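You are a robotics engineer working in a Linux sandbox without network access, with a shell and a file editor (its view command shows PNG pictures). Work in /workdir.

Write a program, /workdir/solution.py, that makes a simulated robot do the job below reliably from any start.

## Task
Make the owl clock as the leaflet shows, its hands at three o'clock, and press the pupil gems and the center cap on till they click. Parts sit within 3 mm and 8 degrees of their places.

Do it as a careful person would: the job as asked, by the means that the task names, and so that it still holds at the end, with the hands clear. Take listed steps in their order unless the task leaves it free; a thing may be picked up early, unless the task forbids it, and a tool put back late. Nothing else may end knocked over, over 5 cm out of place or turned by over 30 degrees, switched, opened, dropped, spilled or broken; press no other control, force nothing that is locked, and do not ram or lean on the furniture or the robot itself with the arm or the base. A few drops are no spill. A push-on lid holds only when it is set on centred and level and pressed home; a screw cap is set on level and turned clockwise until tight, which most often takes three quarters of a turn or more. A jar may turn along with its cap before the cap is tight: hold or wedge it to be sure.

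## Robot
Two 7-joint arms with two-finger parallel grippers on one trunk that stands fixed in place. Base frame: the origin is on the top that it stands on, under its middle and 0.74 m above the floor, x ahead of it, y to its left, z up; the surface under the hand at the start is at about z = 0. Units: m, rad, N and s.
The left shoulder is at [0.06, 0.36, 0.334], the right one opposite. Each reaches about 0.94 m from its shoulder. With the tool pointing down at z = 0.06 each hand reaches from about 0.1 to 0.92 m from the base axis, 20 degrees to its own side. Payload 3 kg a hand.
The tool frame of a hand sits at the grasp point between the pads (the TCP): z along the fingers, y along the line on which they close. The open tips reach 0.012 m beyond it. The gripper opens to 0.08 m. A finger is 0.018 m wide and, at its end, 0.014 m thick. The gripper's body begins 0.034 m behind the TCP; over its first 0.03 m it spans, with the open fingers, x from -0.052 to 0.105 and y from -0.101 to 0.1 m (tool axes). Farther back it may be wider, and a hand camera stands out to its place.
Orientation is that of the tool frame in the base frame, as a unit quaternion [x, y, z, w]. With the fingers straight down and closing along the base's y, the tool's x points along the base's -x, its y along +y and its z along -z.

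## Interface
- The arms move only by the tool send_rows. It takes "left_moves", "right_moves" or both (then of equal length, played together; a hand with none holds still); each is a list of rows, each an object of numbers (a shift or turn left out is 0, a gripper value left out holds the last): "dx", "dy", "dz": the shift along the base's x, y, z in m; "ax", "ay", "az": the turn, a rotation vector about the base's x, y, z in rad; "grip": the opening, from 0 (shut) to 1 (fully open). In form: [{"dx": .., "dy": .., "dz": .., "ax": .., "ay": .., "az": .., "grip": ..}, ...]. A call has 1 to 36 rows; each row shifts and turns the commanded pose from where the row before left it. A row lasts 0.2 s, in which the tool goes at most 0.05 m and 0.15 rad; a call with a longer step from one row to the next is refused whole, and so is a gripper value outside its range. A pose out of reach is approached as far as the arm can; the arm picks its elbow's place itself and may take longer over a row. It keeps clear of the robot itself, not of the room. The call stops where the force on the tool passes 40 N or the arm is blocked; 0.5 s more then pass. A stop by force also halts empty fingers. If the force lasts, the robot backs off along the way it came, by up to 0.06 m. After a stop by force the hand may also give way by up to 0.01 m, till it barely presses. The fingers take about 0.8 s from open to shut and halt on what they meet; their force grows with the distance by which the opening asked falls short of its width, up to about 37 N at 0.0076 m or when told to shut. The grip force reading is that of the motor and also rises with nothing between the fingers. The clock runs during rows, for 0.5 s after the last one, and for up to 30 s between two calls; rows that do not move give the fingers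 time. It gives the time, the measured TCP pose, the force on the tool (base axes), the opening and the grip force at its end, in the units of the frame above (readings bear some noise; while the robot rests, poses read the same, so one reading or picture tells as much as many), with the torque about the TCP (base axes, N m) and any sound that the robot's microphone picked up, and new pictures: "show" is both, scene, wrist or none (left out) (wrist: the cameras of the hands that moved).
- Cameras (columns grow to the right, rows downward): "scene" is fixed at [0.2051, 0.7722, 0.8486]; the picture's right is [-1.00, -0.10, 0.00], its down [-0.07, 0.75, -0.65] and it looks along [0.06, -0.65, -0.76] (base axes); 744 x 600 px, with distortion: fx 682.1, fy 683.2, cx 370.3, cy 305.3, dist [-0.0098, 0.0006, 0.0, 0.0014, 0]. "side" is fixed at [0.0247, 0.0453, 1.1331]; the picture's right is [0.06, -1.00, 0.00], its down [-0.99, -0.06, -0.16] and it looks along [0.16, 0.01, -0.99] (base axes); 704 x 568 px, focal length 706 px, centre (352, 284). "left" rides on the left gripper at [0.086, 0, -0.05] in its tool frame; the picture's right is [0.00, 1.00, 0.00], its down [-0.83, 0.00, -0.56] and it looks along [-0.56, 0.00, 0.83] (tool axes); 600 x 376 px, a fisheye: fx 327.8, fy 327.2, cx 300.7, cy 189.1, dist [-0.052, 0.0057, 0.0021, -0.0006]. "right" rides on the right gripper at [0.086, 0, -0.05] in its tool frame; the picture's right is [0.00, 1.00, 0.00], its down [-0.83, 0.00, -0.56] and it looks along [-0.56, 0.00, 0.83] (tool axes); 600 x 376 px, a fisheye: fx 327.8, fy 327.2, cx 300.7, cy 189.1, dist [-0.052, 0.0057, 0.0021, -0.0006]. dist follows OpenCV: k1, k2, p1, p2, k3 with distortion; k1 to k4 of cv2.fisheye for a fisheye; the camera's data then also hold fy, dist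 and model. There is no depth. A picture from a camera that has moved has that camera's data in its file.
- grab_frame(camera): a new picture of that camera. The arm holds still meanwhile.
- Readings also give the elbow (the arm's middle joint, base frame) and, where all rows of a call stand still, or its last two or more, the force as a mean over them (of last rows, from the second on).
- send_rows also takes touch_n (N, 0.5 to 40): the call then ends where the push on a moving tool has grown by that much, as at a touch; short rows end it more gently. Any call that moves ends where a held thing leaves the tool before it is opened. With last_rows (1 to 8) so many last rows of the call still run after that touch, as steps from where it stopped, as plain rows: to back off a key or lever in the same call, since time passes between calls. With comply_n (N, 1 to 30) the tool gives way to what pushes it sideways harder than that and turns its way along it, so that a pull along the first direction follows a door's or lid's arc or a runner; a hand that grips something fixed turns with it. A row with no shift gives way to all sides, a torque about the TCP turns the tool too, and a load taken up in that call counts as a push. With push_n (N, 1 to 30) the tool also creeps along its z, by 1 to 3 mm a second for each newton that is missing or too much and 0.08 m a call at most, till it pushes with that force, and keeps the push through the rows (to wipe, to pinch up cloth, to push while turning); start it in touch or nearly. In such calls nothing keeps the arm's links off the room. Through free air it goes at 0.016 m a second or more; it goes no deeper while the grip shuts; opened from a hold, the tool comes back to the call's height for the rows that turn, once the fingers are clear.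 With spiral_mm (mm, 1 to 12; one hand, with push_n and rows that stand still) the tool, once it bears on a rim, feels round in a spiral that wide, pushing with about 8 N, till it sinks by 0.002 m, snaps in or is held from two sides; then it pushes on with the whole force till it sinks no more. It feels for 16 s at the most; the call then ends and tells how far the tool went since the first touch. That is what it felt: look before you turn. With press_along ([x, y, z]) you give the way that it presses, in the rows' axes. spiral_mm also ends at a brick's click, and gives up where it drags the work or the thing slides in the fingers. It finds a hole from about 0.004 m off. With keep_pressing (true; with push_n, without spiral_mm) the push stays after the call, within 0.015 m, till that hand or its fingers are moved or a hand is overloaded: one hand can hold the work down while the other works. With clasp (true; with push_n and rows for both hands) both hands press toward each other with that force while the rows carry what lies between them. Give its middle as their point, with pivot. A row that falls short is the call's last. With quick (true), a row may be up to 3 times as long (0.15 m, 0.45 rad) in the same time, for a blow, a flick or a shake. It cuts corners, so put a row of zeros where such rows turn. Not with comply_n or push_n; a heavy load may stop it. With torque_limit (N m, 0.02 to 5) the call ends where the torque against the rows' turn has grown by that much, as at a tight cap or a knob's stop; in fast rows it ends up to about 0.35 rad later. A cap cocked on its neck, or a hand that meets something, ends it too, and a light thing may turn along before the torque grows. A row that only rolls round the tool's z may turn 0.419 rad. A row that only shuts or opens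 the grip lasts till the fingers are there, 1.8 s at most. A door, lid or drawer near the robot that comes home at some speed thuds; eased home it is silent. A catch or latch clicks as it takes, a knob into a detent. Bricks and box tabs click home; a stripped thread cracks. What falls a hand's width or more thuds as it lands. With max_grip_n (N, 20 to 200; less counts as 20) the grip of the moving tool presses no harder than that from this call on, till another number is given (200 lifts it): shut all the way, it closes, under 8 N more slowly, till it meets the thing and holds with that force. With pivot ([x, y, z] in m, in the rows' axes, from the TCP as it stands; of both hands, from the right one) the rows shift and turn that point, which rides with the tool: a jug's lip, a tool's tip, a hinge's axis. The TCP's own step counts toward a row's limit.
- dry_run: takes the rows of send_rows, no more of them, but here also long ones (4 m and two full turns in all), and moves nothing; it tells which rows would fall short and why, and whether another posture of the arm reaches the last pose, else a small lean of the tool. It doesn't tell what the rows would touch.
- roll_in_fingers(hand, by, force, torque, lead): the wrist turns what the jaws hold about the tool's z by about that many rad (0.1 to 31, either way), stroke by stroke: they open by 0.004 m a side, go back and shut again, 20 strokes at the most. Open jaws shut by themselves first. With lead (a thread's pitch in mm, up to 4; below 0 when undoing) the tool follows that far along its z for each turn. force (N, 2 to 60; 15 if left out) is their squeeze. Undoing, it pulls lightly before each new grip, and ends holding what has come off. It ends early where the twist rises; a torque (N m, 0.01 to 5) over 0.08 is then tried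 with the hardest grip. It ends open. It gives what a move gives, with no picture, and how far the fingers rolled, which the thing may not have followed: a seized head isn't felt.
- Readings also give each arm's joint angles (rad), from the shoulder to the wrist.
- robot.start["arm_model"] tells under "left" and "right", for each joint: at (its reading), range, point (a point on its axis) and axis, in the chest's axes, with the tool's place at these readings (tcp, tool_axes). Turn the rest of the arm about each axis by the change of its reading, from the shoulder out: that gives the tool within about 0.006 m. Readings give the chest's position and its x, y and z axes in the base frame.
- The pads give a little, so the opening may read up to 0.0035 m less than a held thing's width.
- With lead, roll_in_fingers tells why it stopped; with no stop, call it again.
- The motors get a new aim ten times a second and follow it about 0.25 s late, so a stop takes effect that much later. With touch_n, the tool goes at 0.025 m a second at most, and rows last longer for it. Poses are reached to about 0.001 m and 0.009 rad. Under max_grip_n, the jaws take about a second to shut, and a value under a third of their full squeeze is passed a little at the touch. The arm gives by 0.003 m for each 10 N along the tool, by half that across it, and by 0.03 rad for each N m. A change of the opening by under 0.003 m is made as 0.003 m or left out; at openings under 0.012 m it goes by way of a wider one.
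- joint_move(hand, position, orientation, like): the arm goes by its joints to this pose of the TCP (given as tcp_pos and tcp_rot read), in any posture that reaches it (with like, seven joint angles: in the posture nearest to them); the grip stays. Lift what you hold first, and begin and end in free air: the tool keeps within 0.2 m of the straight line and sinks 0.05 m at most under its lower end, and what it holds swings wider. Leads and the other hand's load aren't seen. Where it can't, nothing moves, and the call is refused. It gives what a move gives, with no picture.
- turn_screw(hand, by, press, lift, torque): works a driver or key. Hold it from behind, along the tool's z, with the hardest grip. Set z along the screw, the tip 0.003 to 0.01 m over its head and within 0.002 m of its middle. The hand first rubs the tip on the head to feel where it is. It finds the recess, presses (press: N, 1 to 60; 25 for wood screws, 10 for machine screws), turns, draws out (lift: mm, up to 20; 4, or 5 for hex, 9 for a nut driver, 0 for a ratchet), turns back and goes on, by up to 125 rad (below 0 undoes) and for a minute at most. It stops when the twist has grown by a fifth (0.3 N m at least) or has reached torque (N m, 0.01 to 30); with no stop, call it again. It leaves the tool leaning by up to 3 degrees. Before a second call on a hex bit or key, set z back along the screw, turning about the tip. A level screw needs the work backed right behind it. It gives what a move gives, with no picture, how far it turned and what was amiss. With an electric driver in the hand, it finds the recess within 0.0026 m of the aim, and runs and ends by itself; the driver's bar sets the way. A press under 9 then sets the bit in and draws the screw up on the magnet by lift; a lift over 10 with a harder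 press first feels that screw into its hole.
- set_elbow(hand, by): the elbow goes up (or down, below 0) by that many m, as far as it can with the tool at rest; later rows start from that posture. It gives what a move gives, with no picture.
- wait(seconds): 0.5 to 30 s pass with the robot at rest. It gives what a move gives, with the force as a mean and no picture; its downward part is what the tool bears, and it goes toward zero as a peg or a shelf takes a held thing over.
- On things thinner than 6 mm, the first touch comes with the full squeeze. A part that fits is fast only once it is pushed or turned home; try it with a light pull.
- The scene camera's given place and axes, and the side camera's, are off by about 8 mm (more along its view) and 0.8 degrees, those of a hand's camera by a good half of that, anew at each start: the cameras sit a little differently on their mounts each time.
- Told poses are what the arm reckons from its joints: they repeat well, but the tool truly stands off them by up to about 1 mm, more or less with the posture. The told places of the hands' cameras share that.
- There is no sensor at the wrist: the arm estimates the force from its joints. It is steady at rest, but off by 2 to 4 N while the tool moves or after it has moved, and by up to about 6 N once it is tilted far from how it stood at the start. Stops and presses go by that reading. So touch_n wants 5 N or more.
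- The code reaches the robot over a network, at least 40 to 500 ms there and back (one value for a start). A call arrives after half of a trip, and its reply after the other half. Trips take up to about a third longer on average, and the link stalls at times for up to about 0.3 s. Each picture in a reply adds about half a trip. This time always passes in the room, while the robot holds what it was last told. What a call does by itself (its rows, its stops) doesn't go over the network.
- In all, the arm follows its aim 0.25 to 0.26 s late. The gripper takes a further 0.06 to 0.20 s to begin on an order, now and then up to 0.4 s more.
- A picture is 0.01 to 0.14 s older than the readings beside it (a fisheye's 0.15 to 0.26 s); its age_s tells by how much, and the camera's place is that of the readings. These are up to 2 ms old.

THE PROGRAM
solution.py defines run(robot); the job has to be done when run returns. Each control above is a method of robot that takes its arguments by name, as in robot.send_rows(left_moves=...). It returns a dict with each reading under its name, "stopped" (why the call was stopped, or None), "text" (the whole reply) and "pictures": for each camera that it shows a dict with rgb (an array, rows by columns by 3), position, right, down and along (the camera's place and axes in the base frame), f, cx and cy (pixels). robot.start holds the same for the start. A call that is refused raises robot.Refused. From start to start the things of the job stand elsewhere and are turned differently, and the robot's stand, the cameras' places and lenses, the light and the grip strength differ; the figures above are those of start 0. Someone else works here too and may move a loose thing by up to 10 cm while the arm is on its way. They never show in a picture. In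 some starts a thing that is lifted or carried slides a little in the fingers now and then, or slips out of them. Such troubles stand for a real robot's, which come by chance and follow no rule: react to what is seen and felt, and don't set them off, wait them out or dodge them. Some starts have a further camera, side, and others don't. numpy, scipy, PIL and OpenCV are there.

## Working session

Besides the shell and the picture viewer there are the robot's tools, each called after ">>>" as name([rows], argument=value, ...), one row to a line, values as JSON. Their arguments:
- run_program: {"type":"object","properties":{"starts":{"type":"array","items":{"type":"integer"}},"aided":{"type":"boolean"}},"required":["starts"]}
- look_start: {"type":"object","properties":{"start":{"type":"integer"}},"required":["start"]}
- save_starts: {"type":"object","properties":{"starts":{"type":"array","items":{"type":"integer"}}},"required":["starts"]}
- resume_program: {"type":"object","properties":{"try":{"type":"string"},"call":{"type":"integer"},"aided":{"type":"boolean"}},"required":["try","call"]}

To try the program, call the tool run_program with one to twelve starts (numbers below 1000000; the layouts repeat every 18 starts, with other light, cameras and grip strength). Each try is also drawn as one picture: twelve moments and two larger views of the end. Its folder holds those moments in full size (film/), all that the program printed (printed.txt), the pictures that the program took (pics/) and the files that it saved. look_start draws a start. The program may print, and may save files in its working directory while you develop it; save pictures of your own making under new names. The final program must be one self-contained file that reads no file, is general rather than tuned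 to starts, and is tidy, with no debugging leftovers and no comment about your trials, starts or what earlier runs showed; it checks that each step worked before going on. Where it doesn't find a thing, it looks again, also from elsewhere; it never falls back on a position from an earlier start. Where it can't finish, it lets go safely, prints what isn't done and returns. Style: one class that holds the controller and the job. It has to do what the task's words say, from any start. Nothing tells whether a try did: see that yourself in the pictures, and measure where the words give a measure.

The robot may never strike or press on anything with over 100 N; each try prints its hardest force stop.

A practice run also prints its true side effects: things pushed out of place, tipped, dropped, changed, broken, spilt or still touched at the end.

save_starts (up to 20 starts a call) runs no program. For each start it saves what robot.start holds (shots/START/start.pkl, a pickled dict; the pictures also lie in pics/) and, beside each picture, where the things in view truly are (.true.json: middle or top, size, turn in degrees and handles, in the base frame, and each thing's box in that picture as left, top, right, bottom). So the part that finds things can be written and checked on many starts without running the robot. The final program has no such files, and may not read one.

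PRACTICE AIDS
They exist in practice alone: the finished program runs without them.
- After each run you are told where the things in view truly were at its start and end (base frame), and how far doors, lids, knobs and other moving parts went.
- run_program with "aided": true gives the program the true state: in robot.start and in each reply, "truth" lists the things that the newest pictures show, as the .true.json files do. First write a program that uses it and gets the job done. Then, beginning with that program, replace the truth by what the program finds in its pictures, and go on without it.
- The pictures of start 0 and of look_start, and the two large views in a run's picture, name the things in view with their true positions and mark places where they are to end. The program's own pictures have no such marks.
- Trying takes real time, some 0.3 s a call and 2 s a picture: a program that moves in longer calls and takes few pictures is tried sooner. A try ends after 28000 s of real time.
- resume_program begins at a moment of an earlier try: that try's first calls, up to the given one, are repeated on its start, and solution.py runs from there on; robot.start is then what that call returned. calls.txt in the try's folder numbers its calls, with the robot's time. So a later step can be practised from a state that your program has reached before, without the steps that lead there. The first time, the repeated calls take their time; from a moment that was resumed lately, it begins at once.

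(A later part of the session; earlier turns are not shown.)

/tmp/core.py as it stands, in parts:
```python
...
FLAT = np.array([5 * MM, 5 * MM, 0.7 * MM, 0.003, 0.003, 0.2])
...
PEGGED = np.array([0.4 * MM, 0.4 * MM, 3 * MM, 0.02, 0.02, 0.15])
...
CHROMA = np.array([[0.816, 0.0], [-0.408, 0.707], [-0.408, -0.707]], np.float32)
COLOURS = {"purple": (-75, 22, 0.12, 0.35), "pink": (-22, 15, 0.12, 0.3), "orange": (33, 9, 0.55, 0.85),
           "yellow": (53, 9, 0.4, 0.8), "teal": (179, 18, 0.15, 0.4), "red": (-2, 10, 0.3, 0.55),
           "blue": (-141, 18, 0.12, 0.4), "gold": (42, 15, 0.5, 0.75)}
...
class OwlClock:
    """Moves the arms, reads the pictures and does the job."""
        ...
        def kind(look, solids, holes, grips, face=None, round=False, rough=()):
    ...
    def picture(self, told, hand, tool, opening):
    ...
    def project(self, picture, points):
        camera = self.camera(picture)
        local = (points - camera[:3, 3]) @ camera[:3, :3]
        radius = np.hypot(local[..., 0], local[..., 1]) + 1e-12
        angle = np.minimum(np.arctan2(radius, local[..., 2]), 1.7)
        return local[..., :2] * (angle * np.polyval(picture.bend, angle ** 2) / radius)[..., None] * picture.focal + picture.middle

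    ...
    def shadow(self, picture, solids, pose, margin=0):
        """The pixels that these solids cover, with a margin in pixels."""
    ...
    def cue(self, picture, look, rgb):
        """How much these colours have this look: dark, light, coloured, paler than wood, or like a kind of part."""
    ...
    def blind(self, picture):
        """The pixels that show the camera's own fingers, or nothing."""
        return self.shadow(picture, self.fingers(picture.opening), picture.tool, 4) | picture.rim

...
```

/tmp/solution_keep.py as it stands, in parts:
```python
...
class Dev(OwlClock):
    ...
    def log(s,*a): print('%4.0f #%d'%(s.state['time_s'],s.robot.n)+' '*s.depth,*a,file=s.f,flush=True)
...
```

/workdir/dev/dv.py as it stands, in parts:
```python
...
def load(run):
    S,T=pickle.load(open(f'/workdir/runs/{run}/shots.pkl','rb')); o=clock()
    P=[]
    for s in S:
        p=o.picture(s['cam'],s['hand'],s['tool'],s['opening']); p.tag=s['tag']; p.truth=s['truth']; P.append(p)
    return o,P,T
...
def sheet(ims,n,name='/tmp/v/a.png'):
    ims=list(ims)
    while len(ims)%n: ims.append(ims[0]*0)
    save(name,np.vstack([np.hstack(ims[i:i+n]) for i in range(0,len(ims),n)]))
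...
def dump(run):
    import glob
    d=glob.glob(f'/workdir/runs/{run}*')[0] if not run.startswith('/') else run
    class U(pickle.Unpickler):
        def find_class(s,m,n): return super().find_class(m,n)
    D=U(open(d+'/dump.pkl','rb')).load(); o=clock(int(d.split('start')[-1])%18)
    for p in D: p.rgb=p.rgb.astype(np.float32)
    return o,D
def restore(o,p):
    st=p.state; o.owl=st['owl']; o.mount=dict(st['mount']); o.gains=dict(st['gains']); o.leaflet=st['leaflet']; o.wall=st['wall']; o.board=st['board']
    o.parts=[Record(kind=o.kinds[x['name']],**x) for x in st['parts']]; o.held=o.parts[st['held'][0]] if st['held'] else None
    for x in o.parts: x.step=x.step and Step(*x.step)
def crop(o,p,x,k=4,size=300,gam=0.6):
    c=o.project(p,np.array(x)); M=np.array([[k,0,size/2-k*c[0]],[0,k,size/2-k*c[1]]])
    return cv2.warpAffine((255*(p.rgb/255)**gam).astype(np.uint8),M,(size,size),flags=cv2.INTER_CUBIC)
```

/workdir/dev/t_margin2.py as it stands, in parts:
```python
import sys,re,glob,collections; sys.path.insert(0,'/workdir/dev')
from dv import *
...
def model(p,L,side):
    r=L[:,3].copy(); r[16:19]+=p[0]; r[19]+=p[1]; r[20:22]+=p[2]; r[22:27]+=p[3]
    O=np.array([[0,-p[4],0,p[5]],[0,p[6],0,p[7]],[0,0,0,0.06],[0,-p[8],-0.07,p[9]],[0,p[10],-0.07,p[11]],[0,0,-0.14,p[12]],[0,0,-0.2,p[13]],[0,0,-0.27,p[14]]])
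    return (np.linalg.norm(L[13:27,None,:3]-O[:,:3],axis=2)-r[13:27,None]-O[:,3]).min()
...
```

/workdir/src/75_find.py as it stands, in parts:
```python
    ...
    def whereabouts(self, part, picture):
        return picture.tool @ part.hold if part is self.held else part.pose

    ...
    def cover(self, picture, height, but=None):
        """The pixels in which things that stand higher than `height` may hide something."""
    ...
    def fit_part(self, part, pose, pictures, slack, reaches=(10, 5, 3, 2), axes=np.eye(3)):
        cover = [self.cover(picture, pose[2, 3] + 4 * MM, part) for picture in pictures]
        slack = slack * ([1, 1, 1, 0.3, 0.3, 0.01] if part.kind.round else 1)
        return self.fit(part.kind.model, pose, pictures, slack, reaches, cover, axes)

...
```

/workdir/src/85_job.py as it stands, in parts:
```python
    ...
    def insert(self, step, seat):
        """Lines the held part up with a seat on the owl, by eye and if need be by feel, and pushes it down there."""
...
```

```bash
cd /workdir && cat src/85_job.py src/99_run.py dev/log.py dev/dv.py dev/brief.sh build.sh
```

```text
    # ------------------------------------------------------------------ handling a part

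    def approach(self, hand, goal, stride=0.02, touch=12):
        """Moves on till a touch, and makes up for part of what the tool stood off."""
        self.aim[hand] = self.moved(self.aim[hand], 0.6 * self.offset(self.aim[hand], self.tool(hand))[:3])
        return self.glide(hand, goal, stride, touch_n=touch)

    def push(self, hand, force, **options):
        self.send(hand, [{}] * 14, push_n=force, press_along=(-UP).tolist(), **options)

    def holding(self):
        return self.held is not None and abs(self.opening(self.active) + SQUEEZE - self.held.width) < 4 * MM

    def pick(self, part, grasp):
        """Takes the part, watching it on the way down, and lifts it; true if it is held as planned."""
        hand = grasp.hand
        if not self.reach(grasp):
            return False
        self.jaws(hand, grasp.width + 2 * JAW_GAP)
        planned, pictures = part.pose, []
        back = UP - grasp.pose[:3, 1] * grasp.pose[2, 1]
        slack = FLAT if part.flat else ANY_WAY * [1, 1, 0.4, 0.15, 0.15, 1]
        for height in (0.06, 0.025, 0):
            goal = self.moved(part.pose @ np.linalg.inv(planned) @ grasp.pose, back * height)
            if not (self.approach(hand, goal) if pictures else self.glide(hand, goal)):
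                self.failures.append((hand, grasp.pose))
                return False
            pictures.append(self.snap(hand))
            fit = self.fit_part(part, self.pose([*part.pose[:2, 3], planned[2, 3]], planned[:3, :3]), pictures, slack, (12, 6, 3, 2))
            if np.mean(np.abs(fit.misses[-1]) < 1) < (0.5 if part.flat else 0.35) and height:
                return False
            part.pose = fit.pose
        steady = slack * [1, 1, 0.01 if part.flat else 1, 3, 3, 1]
        before = self.fit_part(part, part.pose, pictures[-1:], steady, (4, 2))
        self.jaws(hand, 0)
        picture = self.snap(hand)
        if picture.opening < 4 * MM:
            self.let_go(hand, grasp.width)
            return False
        inward = np.linalg.inv(picture.tool)
        self.held, part.width, part.hold = part, picture.opening + SQUEEZE, inward @ part.pose if part.flat else grasp.hold
        after = self.fit_part(part, picture.tool @ part.hold, [picture], steady, (8, 5, 3, 2))
        if min(before.support, after.support) > 0.4:
            part.hold = inward @ self.moved(after.pose, part.pose[:3, 3] - before.pose[:3, 3])
        part.sight = inward @ self.fit_part(part, after.pose, [picture], SLIDE, (3, 2), picture.tool[:3, :3]).pose
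        self.glide(hand, self.moved(self.aim[hand], back * 0.03), 0.01)
        self.rise(hand)
        return self.holding() and abs(part.width - grasp.width) < 3 * MM

    def let_go(self, hand, width):
        """Opens the fingers a little from this width and lifts them clear."""
        if self.held:
            self.held.pose, self.held = self.tool(hand) @ self.held.hold, None
        self.jaws(hand, width + 2 * JAW_GAP)
        self.glide(hand, self.moved(self.aim[hand], UP * 0.049), 0.025)

    def follow_hold(self, picture):
        """Measures whether the held part has slid in the fingers, and takes that into account; true if it has."""
        part = self.held
        fit = self.fit_part(part, picture.tool @ part.sight, [picture], SLIDE, (14, 8, 4, 2), picture.tool[:3, :3])
        sight = np.linalg.inv(picture.tool) @ fit.pose
        ray = (part.sight[:3, 3] - LENS) / np.linalg.norm(part.sight[:3, 3] - LENS)
        slid = self.offset(self.moved(part.sight, part.sight[:3, :3] @ part.kind.middle), self.moved(sight, sight[:3, :3] @ part.kind.middle))
        plain = np.r_[slid[:3] - 0.65 * ray * (ray @ slid[:3]), slid[3:] * part.kind.area ** 0.5 * 0.4]
        if fit.support < 0.55 or np.linalg.norm(plain) < 0.9 * MM:
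            return False
        part.hold, part.sight = sight @ np.linalg.inv(part.sight) @ part.hold, sight
        return True

    def lay(self, step):
        """Lays the held part down on a clear place of the board or, failing that, on whatever is under it."""
        hand, part = self.active, self.held
        for _ in range(5):
            ways = self.ways(hand, self.layings(part, part, step, self.clearings(part))) if self.holding() else []
            if ways and self.reach(ways[0]) and self.holding():
                picture = self.snap(hand)
                if not self.follow_hold(picture) and self.glide(hand, self.moved(ways[0].pose, UP * 0.05), 0.02):
                    self.approach(hand, self.moved(ways[0].pose, UP * 0.01))
                    self.approach(hand, self.moved(ways[0].pose, -UP * 2 * MM), 0.003, 6)
                    if self.offset(ways[0].pose, self.tool(hand))[2] < 8 * MM:
                        break
                    self.failures.append((hand, ways[0].pose))
        else:
            if self.holding():
                self.approach(hand, self.moved(self.aim[hand], UP * (TIP - self.aim[hand][2, 3])), touch=8)
        self.let_go(hand, part.width)

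    def put_on(self, step):
        """Sets the held part on its pegs, pushes it home and lets go; true if it went there."""
        hand, part = self.active, self.held
        for _ in range(4):
            ways = self.ways(hand, self.seatings(part, part, step)) if self.holding() else []
            if ways and self.reach(ways[0]) and self.insert(step, np.linalg.inv(self.owl) @ ways[0].pose @ part.hold):
                self.let_go(hand, part.width)
                return True
        return False

    def insert(self, step, seat):
        """Lines the held part up with a seat on the owl, by eye and if need be by feel, and pushes it down there."""
        hand, part, pictures = self.active, self.held, []
        entry = step.peg * MM - seat[2, 3]

        def tool(height):
            return self.moved(self.owl @ seat @ np.linalg.inv(part.hold), UP * height)

        def short():
            return self.offset(tool(0), self.tool(hand))[2]

        for height in (0.05, entry + 0.014):
            if not self.glide(hand, tool(height), 0.02) or not self.holding():
                return False
            pictures.append(self.snap(hand))
            self.follow_hold(pictures[-1])
            if not self.fit_owl(pictures, self.owl):
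                self.find_owl()
                return False
        self.clicked = False
        for height in (entry + 0.007, entry + 0.002):
            if not self.approach(hand, tool(height)) and (self.state["stopped"] or not self.holding()):
                return False
        self.approach(hand, tool(-1.5 * MM), 0.003, 10)
        for again in (False, True):
            if again and self.holding() and short() > 4 * MM and not self.clicked:
                self.push(hand, PUSH_FORCE, spiral_mm=3.5)
            if self.holding() and not (self.clicked if step.click else short() < 2 * MM):
                self.push(hand, PRESS_FORCE if step.click and short() < 4.5 * MM else PUSH_FORCE)
        if self.holding() and (self.clicked or short() < 2.5 * MM):
            return True
        self.glide(hand, self.moved(self.aim[hand], UP * (entry + 0.015)), 0.015)
        return False

    def press(self, part, step):
        """Presses a part on its seat with the shut fingertips till it clicks."""
        for _ in range(2):
            poses = self.stances(HEADINGS, 0)
            poses[:, :3, 3] = self.placed(self.owl @ self.seat(step), UP * (part.kind.skin[:, 2].max() + TIP))
            ways = self.ways(self.active, [Record(pose=pose, cost=0.1 * (1 + pose[0, 0])) for pose in poses])
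            if not self.clicked and ways and self.reach(ways[0]):
                self.jaws(self.active, 0)
                self.approach(self.active, self.moved(ways[0].pose, UP * 8 * MM))
                self.approach(self.active, self.moved(ways[0].pose, -UP * MM), 0.003, 8)
                self.push(self.active, 30)
                self.glide(self.active, self.moved(self.aim[self.active], UP * 0.049), 0.025)

    def point(self, part):
        """Turns a clock hand by its hub till it points where it should."""
        pictures = []
        for _ in range(7):
            picture = self.look(part.pose[:3, 3], 0.17, unlike=pictures, slant=0.1)
            pictures = [] if picture is None else [picture]
            if not self.seated(part, part.step, picture):
                continue
            if abs(part.askew) < 0.045:
                break
            part.pose, pictures = self.moved(part.pose, 0, UP * part.askew), []
            ways = self.ways(self.active, [grasp for grasp in self.grasps(part) if grasp.exact][:24])
            if ways and self.reach(ways[0]):
                hand, grasp = self.active, ways[0]
                self.jaws(hand, grasp.width + 2 * JAW_GAP)
                if self.glide(hand, self.moved(grasp.pose, UP * 0.035), 0.02) and self.approach(hand, grasp.pose):
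                    self.jaws(hand, 0)
                    turned = self.moved(part.pose, 0, -UP * np.clip(part.askew, -1, 1))
                    self.glide(hand, turned @ np.linalg.inv(part.pose) @ grasp.pose)
                self.let_go(hand, grasp.width)

    def drag(self, part, step):
        """Slides a part that no grasp fits to a better place, under the shut fingertips; false if there is no way to."""
        start, terrain, ends = part.pose, self.terrain(part.pose[:3, 3], part), []
        for shift in self.solid(self.circle(55, count=12), 0):
            track = np.array([self.moved(start, shift * share) for share in np.linspace(0.15, 1.15, 8)])
            if self.headroom(terrain, track, part.kind.skin, MM).min() > -2 * MM:
                part.pose = self.moved(start, shift)
                grasp = self.plan(part, step, 2)
                ends.append((grasp.total if grasp else 10, shift))
        part.pose = start
        heading, pitch, roll = self.lattice(HEADINGS, PITCHES, [0, -0.25, 0.25]).T
        poses = self.stances(heading, pitch, roll)
        edge = np.c_[-PAD * np.sign(pitch), -PAD * np.sign(roll), np.full(len(poses), TIP)]
        poses[:, :3, 3] = self.placed(start, UP * WALL) - np.einsum("nij,nj->ni", poses[:, :3, :3], edge)
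        for _, shift in sorted(ends, key=lambda end: end[0])[:4]:
            after = poses + self.pose(shift) - np.eye(4)
            free = np.flatnonzero(np.minimum(*[self.gripper_room(terrain, at, -JAW_GAP) for at in (poses, after)]) > 3 * MM)
            ways = [way for hand in HANDS * bool(len(free)) for way in self.ways(hand, [
                Record(pose=poses[k], cost=strain + abs(pitch[k]) + 2 * abs(roll[k]))
                for k, strain in zip(free, self.postures(hand, after[free])[1]) if np.isfinite(strain)])]
            way = min(ways, key=lambda way: way.total, default=None)
            if way and self.reach(way):
                self.jaws(way.hand, 0)
                self.glide(way.hand, self.moved(way.pose, UP * 0.025), 0.02)
                self.approach(way.hand, self.moved(way.pose, -UP * 2 * MM), 0.004, 6)
                rows = self.rows(way.hand, self.moved(self.aim[way.hand], shift), 0.004)
                self.send(way.hand, rows, push_n=8, press_along=(-UP).tolist())
                self.rise(way.hand)
                part.pose = self.moved(start, shift)
                return True
        return False

    # ------------------------------------------------------------------ the job

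    def do_step(self, step):
        """Brings one part to its seat, by way of the board if need be; true once it is seen there."""
        near, detour = self.owl[:3, 3], 2.0
        for _ in range(14):
            if not self.loose(step.name):
                self.search(step.name, near)
            if not self.loose(step.name):
                return False
            goal = self.placed(self.owl, self.seat(step)[:3, 3])
            part = min(self.loose(step.name), key=lambda part: np.linalg.norm(part.pose[:3, 3] - goal))
            if self.inspect(part):
                grasp = self.plan(part, step, detour)
                if (grasp is None or grasp.total > 7) and self.drag(part, step) or grasp is None:
                    pass
                elif self.pick(part, grasp) and grasp.final and self.put_on(step):
                    if step.click and not self.clicked:
                        self.press(part, step)
                    part.fast = self.clicked or not step.click
                    if self.confirm(part, step):
                        return True
                elif self.held:
                    self.lay(step)
                    detour += 2
            near = part.pose[:3, 3]
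        return False

    def unfinished(self):
        """The steps whose parts have not clicked, or that no view of the owl shows truly on their seats."""
        unseen, pictures = [part for part in self.parts if part.step], []
        for _ in range(4):
            if unseen:
                picture = self.look(unseen[0].pose[:3, 3], 0.2, unlike=pictures, slant=0.5)
                pictures += filter(None, [picture])
                unseen = [part for part in unseen if not self.seated(part, part.step, picture)]
        done = [part.step for part in self.parts
                if part.step and part.fast and abs(part.askew) < 0.12 and all(part is not other for other in unseen)]
        return [step for step in STEPS if step not in done]

    def build(self):
        """Does the leaflet's steps in their order, checks the clock and takes the hands away."""
        if self.survey():
            for step in STEPS:
                if not self.do_step(step):
                    break
                pointers = [part for part in self.parts if part.step and part.name in POINTERS]
                if pointers:
                    self.point(max(pointers, key=lambda part: part.pose[2, 3]))
        left = self.unfinished()
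        print("Not done: " + ", ".join(step.name for step in left) if left else "The owl clock is made.")
        for hand in HANDS:
            self.park(hand)


def run(robot):
    OwlClock(robot).build()
import pickle,sys,copy,traceback,time
np.set_printoptions(precision=1,suppress=True,linewidth=200)
NM={'wing':'owl wing','foot':'owl foot','beak':'owl beak','yellow eye':'yellow eye disc','teal eye':'teal eye disc','gem':'pupil gem','hour hand':'hour hand','minute hand':'minute hand','cap':'center cap'}
class Spy:
    def __init__(s,r,d): s.r=r; s.d=d; s.start=r.start; s.Refused=r.Refused; s.n=0
    def __getattr__(s,name):
        def call(**k):
            s.n+=1
            try: r=getattr(s.r,name)(**k)
            except s.r.Refused as e: s.d.log('REFUSED',name,str(e)[:60],'\n   from',s.d.joints(k['hand']).round(2).tolist() if 'hand' in k else '','to',np.round(k.get('like',0),2).tolist(),k.get('hand')); raise
            if r.get('truth'): s.d.truth=r['truth']
            if 'fall' in r.get('text','') and 'short' in r['text']: s.d.log('SHORT',r['text'][-200:].replace('\n',' / '))
            if r.get('stopped') or r.get('heard'): s.d.log('REPLY',name,(r.get('stopped') or '')[:90],r.get('heard') or '')
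            return r
        return call
class Dev(OwlClock):
    def __init__(s,robot):
        s.f=open('log.txt','w'); s.dump=[]; s.truth=None; s.depth=0
        super().__init__(Spy(robot,s))
    def log(s,*a): print('%4.0f #%d'%(s.state['time_s'],s.robot.n)+' '*s.depth,*a,file=s.f,flush=True)
    def snap(s,hand):
        p=super().snap(hand); p.n=len(s.dump)
        q=copy.copy(p); q.rgb=np.round(p.rgb).astype(np.uint8); q.by=sys._getframe(1).f_code.co_name; q.truth=s.truth
        q.state=dict(owl=s.owl,mount=copy.deepcopy(s.mount),gains=dict(s.gains),leaflet=s.leaflet,wall=s.wall,board=s.board,held=[i for i,x in enumerate(s.parts) if x is s.held],parts=[{k:(tuple(v) if isinstance(v,Step) else v) for k,v in vars(x).items() if k!='kind'} for x in s.parts])
        s.dump.append(q); return p
    def fit(s,model,pose,pictures,slack,*a,**k):
        f=super().fit(model,pose,pictures,slack,*a,**k); who=sys._getframe(1).f_code.co_name; up=sys._getframe(2).f_code.co_name
        if who!='best':
            e=s.offset(pose,f.pose)
            if up in('pick','follow_hold'): e=np.r_[e[:3]@pictures[-1].tool[:3,:3],e[3:]@pictures[-1].tool[:3,:3]]
            s.log('fit',up,'owl' if model is s.body else model[0][0],[p.n for p in pictures],'s%.2f n%d'%(f.support,f.points),e[:3]*1e3,np.degrees(e[3:]))
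        return f
    def send(s,hand,rows,goal=None,**k):
        ok=super().send(hand,rows,goal,**k)
        if not ok and goal is not None and not s.state['stopped']:
            s.log('FELL',hand,s.joints(hand).round(3).tolist(),s.joints(s.other(hand)).round(3).tolist(),'room %.0f'%(1e3*s.clearance(hand,s.joints(hand)[None])[0]),s.state['text'][:260].replace('\n',' / '))
        if k or not ok or 'grip' in rows[0]:
            e=s.offset(goal,s.tool(hand)) if goal is not None else np.zeros(6)
            s.log('send',hand[0],ok,' '.join('%s=%s'%(a[:5],b) for a,b in k.items() if a!='press_along') or 'grip'*('grip' in rows[0]),'z%.1f'%(s.tool(hand)[2,3]*1e3),e[:3]*1e3,np.degrees(e[3:]),'F%s'%np.array(s.state[hand+'_ft_force']),'w%.1f'%(s.opening(hand)*1e3))
        return ok
def show(v):
    if isinstance(v,Record):
        if hasattr(v,'above'): return 'way(%s %s tot%.1f g%.1f w%.0f at%s z%s yaw%.0f)'%(v.hand,getattr(v,'final',''),v.total,getattr(v,'cost',0),getattr(v,'width',0)*1e3,(v.pose[:3,3]*1e3).round(),np.round(v.pose[:3,2],2).tolist(),np.degrees(OwlClock.heading(v.pose@np.diag([-1,1,-1,1]))))
        if hasattr(v,'name'): return '%s%s h%.0f l%.0f%s'%(v.name,v.pose[:3,3]*1e3,np.degrees(OwlClock.heading(v.pose)),np.degrees(OwlClock.lean(v.pose)),'' if v.flat else ' TILTED')
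        if hasattr(v,'rgb'): return 'pic%d'%v.n
        if hasattr(v,'support'): return 'fit s%.2f %s'%(v.support,getattr(v,'flat',''))
    return str(v[0]) if isinstance(v,tuple) else str(v)[:40] if not isinstance(v,(np.ndarray,list)) else '..'
def wrap(name):
    base=getattr(OwlClock,name)
    def f(s,*a,**k):
        s.depth+=1; r=base(s,*a,**k); s.depth-=1
        if not(name in('reach','look') and r or name=='follow_hold' and not r): s.log(name.upper(),*[show(x) for x in a[:1] if name!='recognise'],'->',show(r))
        if name=='calibrate': s.log('mount',s.mount[a[0]]*1e3)
        if name=='survey': s.log([show(p) for p in s.parts],s.leaflet)
        return r
    setattr(Dev,name,f)
for n in 'reach look find_owl calibrate survey search forget inspect plan pick lay put_on insert seated do_step recognise follow_hold drag press point unfinished'.split():
    if hasattr(OwlClock,n): wrap(n)
def run(robot):
    d=Dev(robot)
    try: d.build()
    except Exception: traceback.print_exc(); d.log(traceback.format_exc())
    finally: pickle.dump(d.dump,open('dump.pkl','wb'))
# dev helpers on top of the production core
import sys,os; sys.path[:0]=['/workdir','/tmp']
os.system('cd /workdir; cat src/[0-8]*.py > /tmp/core.py')
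from lib import *
from core import *
import core
np.set_printoptions(precision=2,suppress=True,linewidth=170)
class R: pass
def clock(s=1):
    r=R(); r.start=start(s); return OwlClock(r)
def load(run):
    S,T=pickle.load(open(f'/workdir/runs/{run}/shots.pkl','rb')); o=clock()
    P=[]
    for s in S:
        p=o.picture(s['cam'],s['hand'],s['tool'],s['opening']); p.tag=s['tag']; p.truth=s['truth']; P.append(p)
    return o,P,T
def overlay(o,p,model,pose,k=3,crop=None,reach=2,blind=None,gam=0.8):
    b=o.blind(p) if blind is None else blind
    pts,n,e=o.edges(p,model,pose,reach,b); uv=o.project(p,pts)
    im=(255*(p.rgb/255)**gam).astype(np.uint8)
    if crop: 
        c=o.project(p,pose[:3,3]); M=np.array([[k,0,crop/2-k*c[0]],[0,k,crop/2-k*c[1]]]); size=(crop,crop)
    else: M=np.array([[k,0,0],[0,k,0]],float); size=(int(600*k),int(376*k))
    im=cv2.warpAffine(im,M,size,flags=cv2.INTER_CUBIC); bb=cv2.warpAffine(b,M,size)
    im[(cv2.dilate(bb,np.ones((3,3)))-bb)>0]=(0,120,255)
    for u,nn,ee in zip(uv,n,e):
        ok=abs(ee-u@nn)<1; x=M@[*u,1]
        if 0<=x[0]<size[0]-1 and 0<=x[1]<size[1]-1: im[int(x[1]):int(x[1])+2,int(x[0]):int(x[0])+2]=(0,255,0) if ok else (255,255,255)
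    return im
def sheet(ims,n,name='/tmp/v/a.png'):
    ims=list(ims)
    while len(ims)%n: ims.append(ims[0]*0)
    save(name,np.vstack([np.hstack(ims[i:i+n]) for i in range(0,len(ims),n)]))
RUNS=['005_start1','007_start8','007_start6','007_start17','007_start10','007_start5']
def dump(run):
    import glob
    d=glob.glob(f'/workdir/runs/{run}*')[0] if not run.startswith('/') else run
    class U(pickle.Unpickler):
        def find_class(s,m,n): return super().find_class(m,n)
    D=U(open(d+'/dump.pkl','rb')).load(); o=clock(int(d.split('start')[-1])%18)
    for p in D: p.rgb=p.rgb.astype(np.float32)
    return o,D
def restore(o,p):
    st=p.state; o.owl=st['owl']; o.mount=dict(st['mount']); o.gains=dict(st['gains']); o.leaflet=st['leaflet']; o.wall=st['wall']; o.board=st['board']
    o.parts=[Record(kind=o.kinds[x['name']],**x) for x in st['parts']]; o.held=o.parts[st['held'][0]] if st['held'] else None
    for x in o.parts: x.step=x.step and Step(*x.step)
def crop(o,p,x,k=4,size=300,gam=0.6):
    c=o.project(p,np.array(x)); M=np.array([[k,0,size/2-k*c[0]],[0,k,size/2-k*c[1]]])
    return cv2.warpAffine((255*(p.rgb/255)**gam).astype(np.uint8),M,(size,size),flags=cv2.INTER_CUBIC)
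#!/bin/bash
# short view of a run's log
grep -E "PLAN|PICK.*False|LAY|PUT_ON|INSERT.*False|SEATED.*False|DO_STEP.*False|REFUSED|REACH|SEARCH|FORGET|FIND_OWL|DRAG|PRESS|FOLLOW|spira|heard|snap|thud|FELL|POINT.*xx|UNFIN|Error|INSPECT.*False|blocked|left the|40 N" $1/log.txt | sed -e 's/  */ /g' | cut -c1-${2:-170}
#!/bin/bash
# usage: build.sh [dev.py]  -> solution.py
cd /workdir; cat src/[0-8]*.py > /tmp/core.py
if [ -n "$1" ]; then cat /tmp/core.py "$@" > solution.py; else cat /tmp/core.py src/9*.py > solution.py; fi
```

```bash
cd /workdir && ls runs | tr '\n' ' ' && df -h /workdir | tail -1 && grep -n "foot\|pink" runs/012_start8/log.txt | sed -e 's/  */ /g' | cut -c1-170 | head -70
```

```text
002_start0 003_start5 004_start5 005_start1 006_start1 007_start10 007_start17 007_start5 007_start6 007_start8 008_start3 009_start3 010_start0 010_start3 011_start1 011_start17 011_start5 011_start8 012_start10 012_start11 012_start12 012_start15 012_start17 012_start6 012_start8 012_start9 013_start3 013_start6 /dev/vda        252G  4.2G   78G   6% /
27: 83 #44 ['wing[ 345.2 -340.1 8.9] h-145 l0', 'foot[132.4 107.6 0.1] h12 l0', 'beak[ 465.4 -172.5 9. ] h-142 l0', 'yellow eye[ 401.3 -195. 8.9] h24 l0', 'hour hand[ 161
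108: 274 #164 INSPECT foot[133.1 108.2 0.3] h12 l0 -> True
109: 274 #164 PLAN foot[133.1 108.2 0.3] h12 l0 -> way(right True tot1.7 g1.5 w36 at[131. 108. 17.] z[-0.29, -0.06, -0.96] yaw-168)
111: 291 #172 fit pick pink [40] s0.95 n174 [ 0.4 -0.6 -0.1] [-0. -0. -0.2]
113: 295 #175 fit pick pink [40, 41] s0.95 n357 [0.1 0.1 0.1] [ 0. -0.1 -0.2]
115: 299 #178 fit pick pink [40, 41, 42] s0.87 n453 [-0. 0.1 0.2] [ 0.1 -0. -0.1]
116: 299 #178 fit pick pink [42] s0.63 n93 [-0.1 0.1 0. ] [0.1 0.1 0.3]
118: 302 #181 fit pick pink [43] s0.67 n74 [-0.6 0.9 0.2] [0.6 0.6 2.6]
119: 302 #181 fit pick pink [43] s0.70 n77 [ 0.3 0. -0.3] [-0.1 0.4 0. ]
120: 305 #183 PICK foot[133.5 108.7 0.1] h12 l0 -> True
121: 310 #187 fit follow_hold pink [44] s0.63 n68 [-0.4 -0.1 0.3] [ 0. -0.8 -0. ]
123: 313 #190 fit follow_hold pink [45] s0.93 n103 [-0.1 -0. 0.2] [-0.1 -0.5 -0.1]
129: 318 #193 INSERT foot -> True
131: 320 #195 PUT_ON foot -> True
133: 322 #197 fit seated pink [46] s0.78 n147 [0.2 0.4 0.3] [-0. 0.5 -0.4]
134: 322 #197 SEATED foot[217.6 10.8 33.8] h-0 l0 -> True
135: 322 #197 DO_STEP foot -> True
136: 334 #204 FORGET foot[205.3 271.2 9.1] h155 l0 -> None
137: 334 #204 INSPECT foot[205.3 271.2 9.1] h155 l0 -> False
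146: 379 #229 SEARCH foot -> None
147: 394 #237 FORGET foot[109.4 701.5 0.4] h-164 l0 -> None
148: 394 #237 INSPECT foot[109.4 701.5 0.4] h-164 l0 -> False
150: 399 #240 SEARCH foot -> None
151: 421 #250 FORGET foot[ -49.7 1160.5 -0.2] h-170 l0 -> None
152: 421 #250 INSPECT foot[ -49.7 1160.5 -0.2] h-170 l0 -> False
155: 426 #253 SEARCH foot -> None
160: 426 #253 FORGET foot[ -98.7 1507.5 0.1] h-167 l0 -> None
161: 426 #253 INSPECT foot[ -98.7 1507.5 0.1] h-167 l0 -> False
167: 456 #263 SEARCH foot -> None
168: 470 #271 FORGET foot[205.6 271.7 9.1] h155 l0 -> None
169: 470 #271 INSPECT foot[205.6 271.7 9.1] h155 l0 -> False
171: 480 #276 SEARCH foot -> None
173: 494 #284 INSPECT foot[205.8 272.2 9.1] h155 l0 -> True
174: 494 #284 PLAN foot[205.8 272.2 9.1] h155 l0 -> way(right False tot2.1 g1.5 w36 at[209. 271. 26.] z[-0.27, 0.12, -0.96] yaw155)
176: 517 #294 fit pick pink [71] s0.73 n138 [-0.2 -0.2 0.2] [ 0.1 -0.1 0.1]
178: 521 #297 fit pick pink [71, 72] s0.72 n275 [0.1 0. 0.1] [ 0. -0.1 0.1]
180: 524 #300 fit pick pink [71, 72, 73] s0.75 n406 [0. 0. 0.2] [-0. -0.2 0. ]
181: 524 #300 fit pick pink [73] s0.83 n129 [-0. 0. 0.] [-0.2 -0.3 -0.3]
183: 528 #303 fit pick pink [74] s0.97 n112 [ 0.3 -0.7 -0.1] [ 0.4 -0.2 0.7]
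184: 528 #303 fit pick pink [74] s0.97 n113 [-0. -0. -0.1] [ 0. -0.1 0. ]
185: 531 #305 PICK foot[205.6 272.5 8.9] h155 l0 -> True
186: 539 #309 fit follow_hold pink [75] s0.77 n89 [-1.7 0.1 0.3] [ 0.1 -0.3 0.2]
188: 542 #312 fit follow_hold pink [76] s0.92 n106 [ 0.1 0.1 -0.1] [0.4 0.4 0.1]
193: 551 #317 LAY foot -> None
195: 562 #324 INSPECT foot[361.8 123.9 9.3] h-2 l0 -> True
196: 562 #324 PLAN foot[361.8 123.9 9.3] h-2 l0 -> way(left True tot0.1 g0.0 w36 at[359. 124. 24.] z[-0.0, -0.0, -1.0] yaw178)
198: 577 #332 fit pick pink [79] s0.95 n174 [-0.2 0.1 0.2] [ 0. -0. -0.]
200: 581 #335 fit pick pink [79, 80] s0.97 n373 [-0. -0. 0.4] [ 0.1 0. -0.1]
202: 585 #338 fit pick pink [79, 80, 81] s0.97 n580 [0. 0. 0.4] [ 0.1 0. -0.1]
203: 585 #338 fit pick pink [81] s0.99 n208 [0. 0.1 0. ] [-0. 0. -0.2]
205: 588 #341 fit pick pink [82] s1.00 n164 [-0.6 0.1 -0. ] [ 0.2 -0. 3.3]
206: 588 #341 fit pick pink [82] s1.00 n163 [ 0.1 -0. -0.2] [ 0. -0. 0.]
207: 592 #343 PICK foot[361.6 123.8 8.9] h-2 l0 -> True
208: 596 #347 fit follow_hold pink [83] s0.99 n160 [ 0.1 -0. -0.4] [ 0.1 -0.2 -0.1]
210: 599 #350 fit follow_hold pink [84] s0.99 n165 [ 0.4 0.1 -0.1] [-0.1 -0. -0.1]
216: 604 #353 INSERT foot -> True
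218: 607 #355 PUT_ON foot -> True
220: 608 #357 fit seated pink [85] s0.77 n148 [0.4 0.2 0.6] [ 0.3 0.4 -0.1]
221: 608 #357 SEATED foot[218.2 -49.4 33.7] h-0 l0 -> True
222: 608 #357 DO_STEP foot -> True
564:1302 #818 fit seated pink [188] s0.00 n0 [0. 0. 0.] [0. 0. 0.]
565:1302 #818 SEATED foot[217.2 9.2 33.6] h0 l0 -> False
591:1302 #818 fit seated pink [188] s0.60 n88 [ 0.2 0.1 -0.3] [-0.3 0.1 0.1]
592:1302 #818 SEATED foot[217.7 -50.8 33.6] h0 l0 -> False
597:1308 #821 fit seated pink [189] s0.32 n46 [0. 0.1 0.3] [ 0.2 -0.1 -0.2]
598:1308 #821 SEATED foot[217.3 9.3 33.3] h0 l0 -> False
606:1308 #821 fit seated pink [189] s0.36 n51 [0.1 0.2 0.5] [-0.2 -0.2 -0. ]
607:1308 #821 SEATED foot[217.7 -50.7 33.4] h0 l0 -> False
609:1316 #824 fit seated pink [190] s0.59 n85 [ 0.1 0.1 -0. ] [-0.1 0.3 -0.6]
610:1316 #824 SEATED foot[217.4 9.7 33.9] h0 l0 -> False
```

```bash
cd /workdir && cat > /tmp/t1.py <<'E'
import sys; sys.path.insert(0,'/workdir/dev')
from dv import *
o,D=dump('012_start8')
ims=[]
for n,x in [(47,[.205,.271,.012]),(48,[.205,.271,.012]),(69,[.205,.271,.012]),(70,[.205,.271,.012]),(71,[.205,.271,.012]),(188,[.217,-.05,.04]),(189,[.217,-.05,.04]),(190,[.217,-.05,.04])]:
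    p=D[n]; restore(o,p)
    a=crop(o,p,x,k=2.5,size=250,gam=1)
    q=copy.copy(p) if False else Record(**vars(p)); q.rgb=np.repeat(255*o.cue(p,'pink',p.rgb)[...,None],3,2)
    b=crop(o,q,x,k=2.5,size=250,gam=1)
    ims.append(np.vstack([a,b]))
    c=o.project(p,np.array(x)).astype(int)
    print(n,p.hand,p.by,p.gains if hasattr(p,'gains') else o.gains[p.hand],p.rgb[c[1],c[0]])
sheet(ims,4)
E
rm -f /tmp/v/a.png; python /tmp/t1.py
```

```text
47 right look [0.9  1.05 1.07] [255. 127. 153.]
48 right look [0.9  1.05 1.07] [251. 164. 185.]
69 left look [0.9  1.04 1.09] [165.  76.  94.]
70 left look [0.9  1.04 1.09] [199. 130. 149.]
71 right pick [0.9  1.05 1.07] [251. 162. 184.]
188 left look [0.9  1.04 1.09] [204. 113. 132.]
189 left look [0.9  1.04 1.09] [190. 102. 120.]
190 left look [0.9  1.04 1.09] [196. 109. 128.]
```

View /tmp/v/a.png

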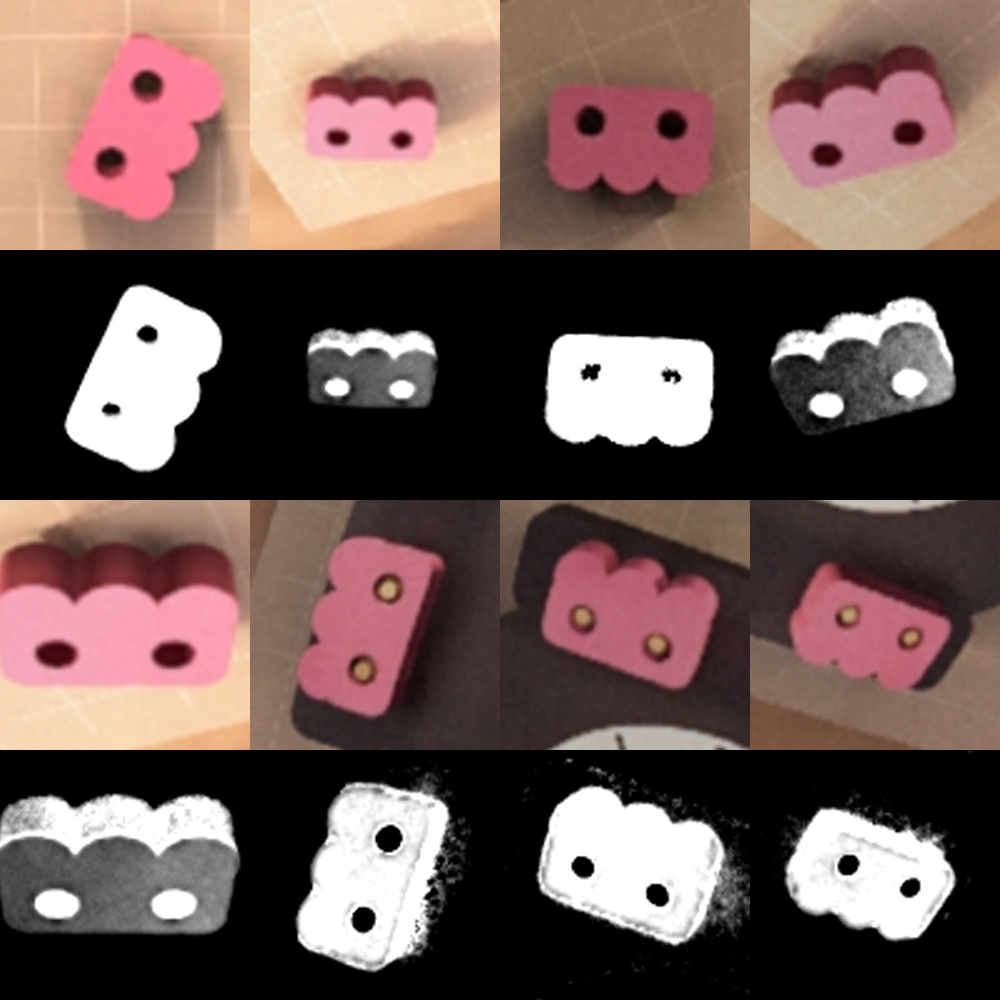

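```bash
cd /workdir && cat > dev/t_col.py <<'E'
# gathers pixel samples inside / outside known parts from dumps
import sys,glob; sys.path.insert(0,'/workdir/dev')
from dv import *
out=[]
rng=np.random.default_rng(0)
for run in sorted(glob.glob('/workdir/runs/01[12]_*')):
    try: o,D=dump(run)
    except Exception as e: print(run,e); continue
    for p in D:
        if p.state['board'] is None or (p.state['gains'][p.hand]==1).all(): continue
        try: restore(o,p)
        except Exception as e: continue
        for part in o.parts:
            if part.kind.look=='dark': continue
            pose=o.whereabouts(part,p)
            if np.linalg.norm(pose[:3,3]-p.told[:3,3])>0.26: continue
            c=o.project(p,pose[:3,3])
            if not(30<c[0]<570 and 30<c[1]<346): continue
            hid=o.blind(p)|o.cover(p,pose[2,3]+4e-3,part)
            m=o.shadow(p,part.kind.model[0][1],pose)
            holes=o.shadow(p,part.kind.model[1][1],pose,2) if len(part.kind.model)>1 else m*0
            ins=(cv2.erode(m,np.ones((7,7)))>0)&(hid==0)&(holes==0)
            ring=(cv2.dilate(m,np.ones((17,17)))>0)&(cv2.dilate(m,np.ones((7,7)))==0)&(hid==0)
            if ins.sum()<100 or ring.sum()<100: continue
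            g=o.gains[p.hand]
            a=p.rgb[ins]; b=p.rgb[ring]
            out.append((run[-11:],p.n,part.kind.look,bool(part.step),part is o.held,a[rng.integers(0,len(a),60)]*g,b[rng.integers(0,len(b),60)]*g,g))
pickle.dump(out,open('/tmp/col.pkl','wb')); print(len(out))
E
time python dev/t_col.py; cat > /tmp/t2.py <<'E'
import sys; sys.path.insert(0,'/workdir/dev')
from dv import *
out=pickle.load(open('/tmp/col.pkl','rb'))
ims=[]
for look in COLOURS:
    im=np.full((330,330,3),255,np.uint8)
    def px(c): return np.clip(np.round(165+c*[1,-1]*150).astype(int),0,329)
    for k,col in ((6,(120,120,120)),(5,(255,0,0))):
      for r in out:
        if r[2]!=look: continue
        c=np.log(r[k]+6)@CHROMA
        if k==5: c=np.median(c,0)[None]
        else: c=c[:12]
        u=px(c); im[u[:,1],u[:,0]]=col if k==5 or not r[3] else (0,150,255)
    hue,spread,least,full=COLOURS[look]
    yy,xx=np.mgrid[:330,:330]; cx,cy=(xx-165)/150,(165-yy)/150
    off=(np.degrees(np.arctan2(cy,cx))-hue+180)%360-180
    cue=np.clip((np.hypot(cx,cy)-least)/(full-least),0,1)*np.clip(2-abs(off)/spread,0,1)
    m=(cue>.5).astype(np.uint8); im[(m-cv2.erode(m,np.ones((2,2))))>0]=(0,200,0)
    im[165,:]//=2; im[:,165]//=2; im[0]=0; im[:,0]=0
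    cv2.putText(im,look,(5,20),0,.6,(0,0,0),1); ims.append(im)
sheet(ims,3)
E
rm -f /tmp/v/a.png; python /tmp/t2.py
```

```text
3988
real	0m32.168s
user	0m27.969s
sys	0m4.056s
```

View /tmp/v/a.png

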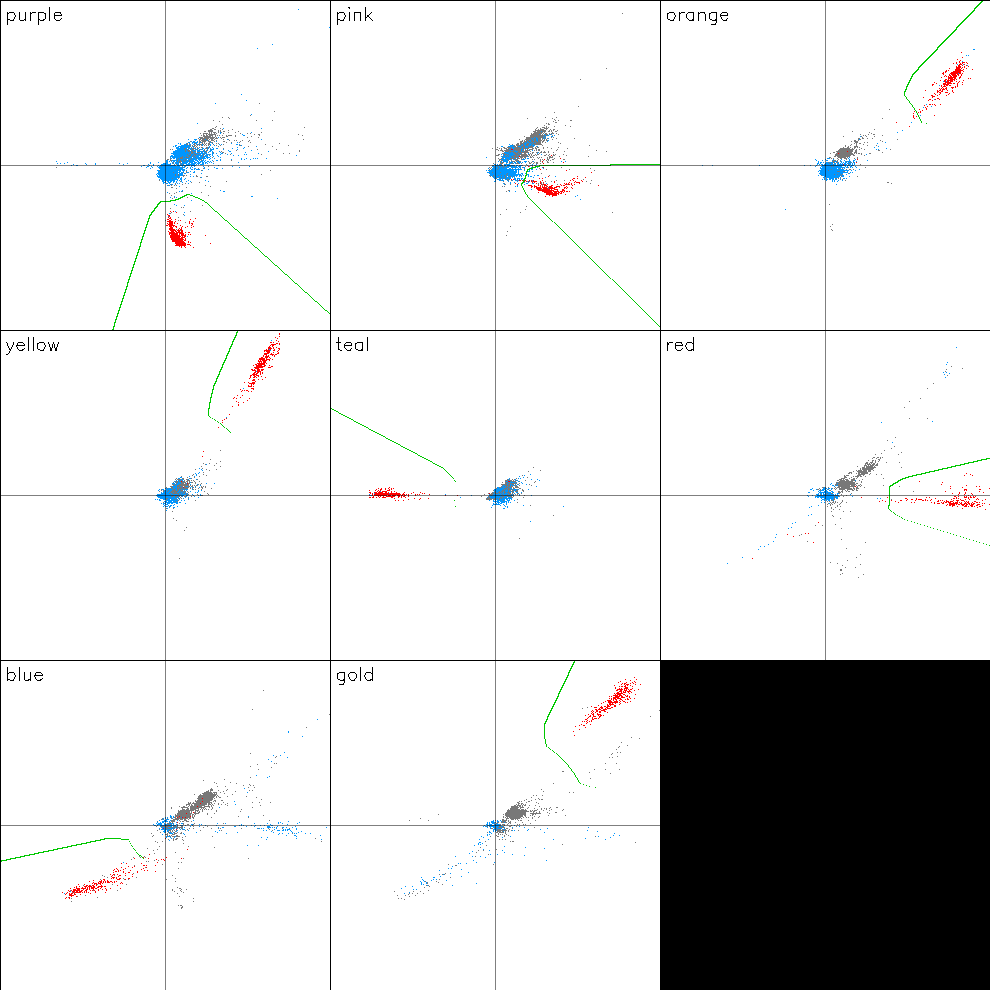

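```bash
cd /workdir && cat > dev/t_cue.py <<'E'
# support of known parts under variants of the colour cue
import sys,glob; sys.path.insert(0,'/workdir/dev')
from dv import *
def variant(colours,gate=None,off=6):
    def cue(self,picture,look,rgb):
        if look not in COLOURS: return OwlClock.cue(self,picture,look,rgb)
        lin=rgb*self.gains[picture.hand]; chroma=np.log(lin+off)@CHROMA
        hue,spread,least,full=colours.get(look,COLOURS[look])
        o=(np.degrees(np.arctan2(chroma[...,1],chroma[...,0]))-hue+180)%360-180
        c=np.clip((np.linalg.norm(chroma,axis=-1)-least)/(full-least),0,1)*np.clip(2-np.abs(o)/spread,0,1)
        if gate: c=c*np.clip((np.ptp(lin,axis=-1)-gate[0])/(gate[1]-gate[0]),0,1)
        return c
    return cue
exec(open(sys.argv[1]).read())
res={}
for run in sorted(glob.glob('/workdir/runs/01[12]_*')):
    o,D=dump(run)
    for p in D[::STRIDE]:
        if p.state['board'] is None or (p.state['gains'][p.hand]==1).all(): continue
        try: restore(o,p)
        except Exception as e: continue
        for part in o.parts:
            if part.kind.look not in LOOKS: continue
            pose=o.whereabouts(part,p)
            if np.linalg.norm(pose[:3,3]-p.told[:3,3])>0.26: continue
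            c=o.project(p,pose[:3,3])
            if not(50<c[0]<550 and 50<c[1]<326): continue
            hid=o.blind(p)|o.cover(p,pose[2,3]+4e-3,part); m=o.shadow(p,part.kind.model[0][1],pose)
            if (m&hid).sum()>0.4*m.sum(): continue
            row=[]
            for name,v in V.items():
                o.cue=v.__get__(o)
                f=o.fit_part(part,pose,[p],PEGGED if part.step else FLAT,(6,3,2))
                vis=(m>0)&(hid==0); x=o.cue(p,part.kind.look,p.rgb[vis])
                row.append((f.support,(x>.5).mean(),np.linalg.norm(f.pose[:3,3]-pose[:3,3])*1e3))
            res.setdefault((part.kind.look,'seated' if part.step else 'loose'),[]).append(row)
for k,r in sorted(res.items()):
    r=np.array(r); ok=r[:,:,0].max(1)>0.55; r=r[ok]
    print(k,len(r))
    for j,name in enumerate(V): print('   %-10s support mean %.3f <.6: %3d <.75: %3d | blob mean %.2f <.5: %3d | shift med %.2f'%(name,r[:,j,0].mean(),(r[:,j,0]<.6).sum(),(r[:,j,0]<.75).sum(),r[:,j,1].mean(),(r[:,j,1]<.5).sum(),np.median(r[:,j,2])))
E
cat > /tmp/v1.py <<'E'
STRIDE=1; LOOKS=['pink']
V=dict(old=variant({}),g=variant({},(15,35)),low=variant({'pink':(-26,17,.06,.2)},(15,35)),low2=variant({'pink':(-26,17,.06,.2)},(20,45)),low3=variant({'pink':(-26,17,.06,.2)},(22,38)),o30=variant({'pink':(-26,17,.07,.2)},(15,35),30))
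E
time python dev/t_cue.py /tmp/v1.py
```

```text
('pink', 'loose') 301
   old        support mean 0.914 <.6:   4 <.75:  28 | blob mean 0.93 <.5:   5 | shift med 0.59
   g          support mean 0.925 <.6:   2 <.75:  19 | blob mean 0.89 <.5:   5 | shift med 0.57
   low        support mean 0.926 <.6:   1 <.75:  14 | blob mean 0.90 <.5:   0 | shift med 0.57
   low2       support mean 0.862 <.6:  13 <.75:  55 | blob mean 0.82 <.5:  10 | shift med 0.57
   low3       support mean 0.873 <.6:   8 <.75:  52 | blob mean 0.86 <.5:   4 | shift med 0.58
   o30        support mean 0.924 <.6:   1 <.75:  16 | blob mean 0.90 <.5:   0 | shift med 0.56
('pink', 'seated') 289
   old        support mean 0.753 <.6:  33 <.75: 117 | blob mean 0.93 <.5:   2 | shift med 0.42
   g          support mean 0.887 <.6:   3 <.75:  22 | blob mean 0.89 <.5:   2 | shift med 0.43
   low        support mean 0.887 <.6:   1 <.75:  16 | blob mean 0.90 <.5:   0 | shift med 0.43
   low2       support mean 0.819 <.6:  11 <.75:  83 | blob mean 0.84 <.5:   2 | shift med 0.44
   low3       support mean 0.816 <.6:  11 <.75:  82 | blob mean 0.86 <.5:   1 | shift med 0.43
   o30        support mean 0.888 <.6:   1 <.75:  15 | blob mean 0.89 <.5:   0 | shift med 0.43
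real	1m30.888s
user	1m26.893s
sys	0m3.640s
```

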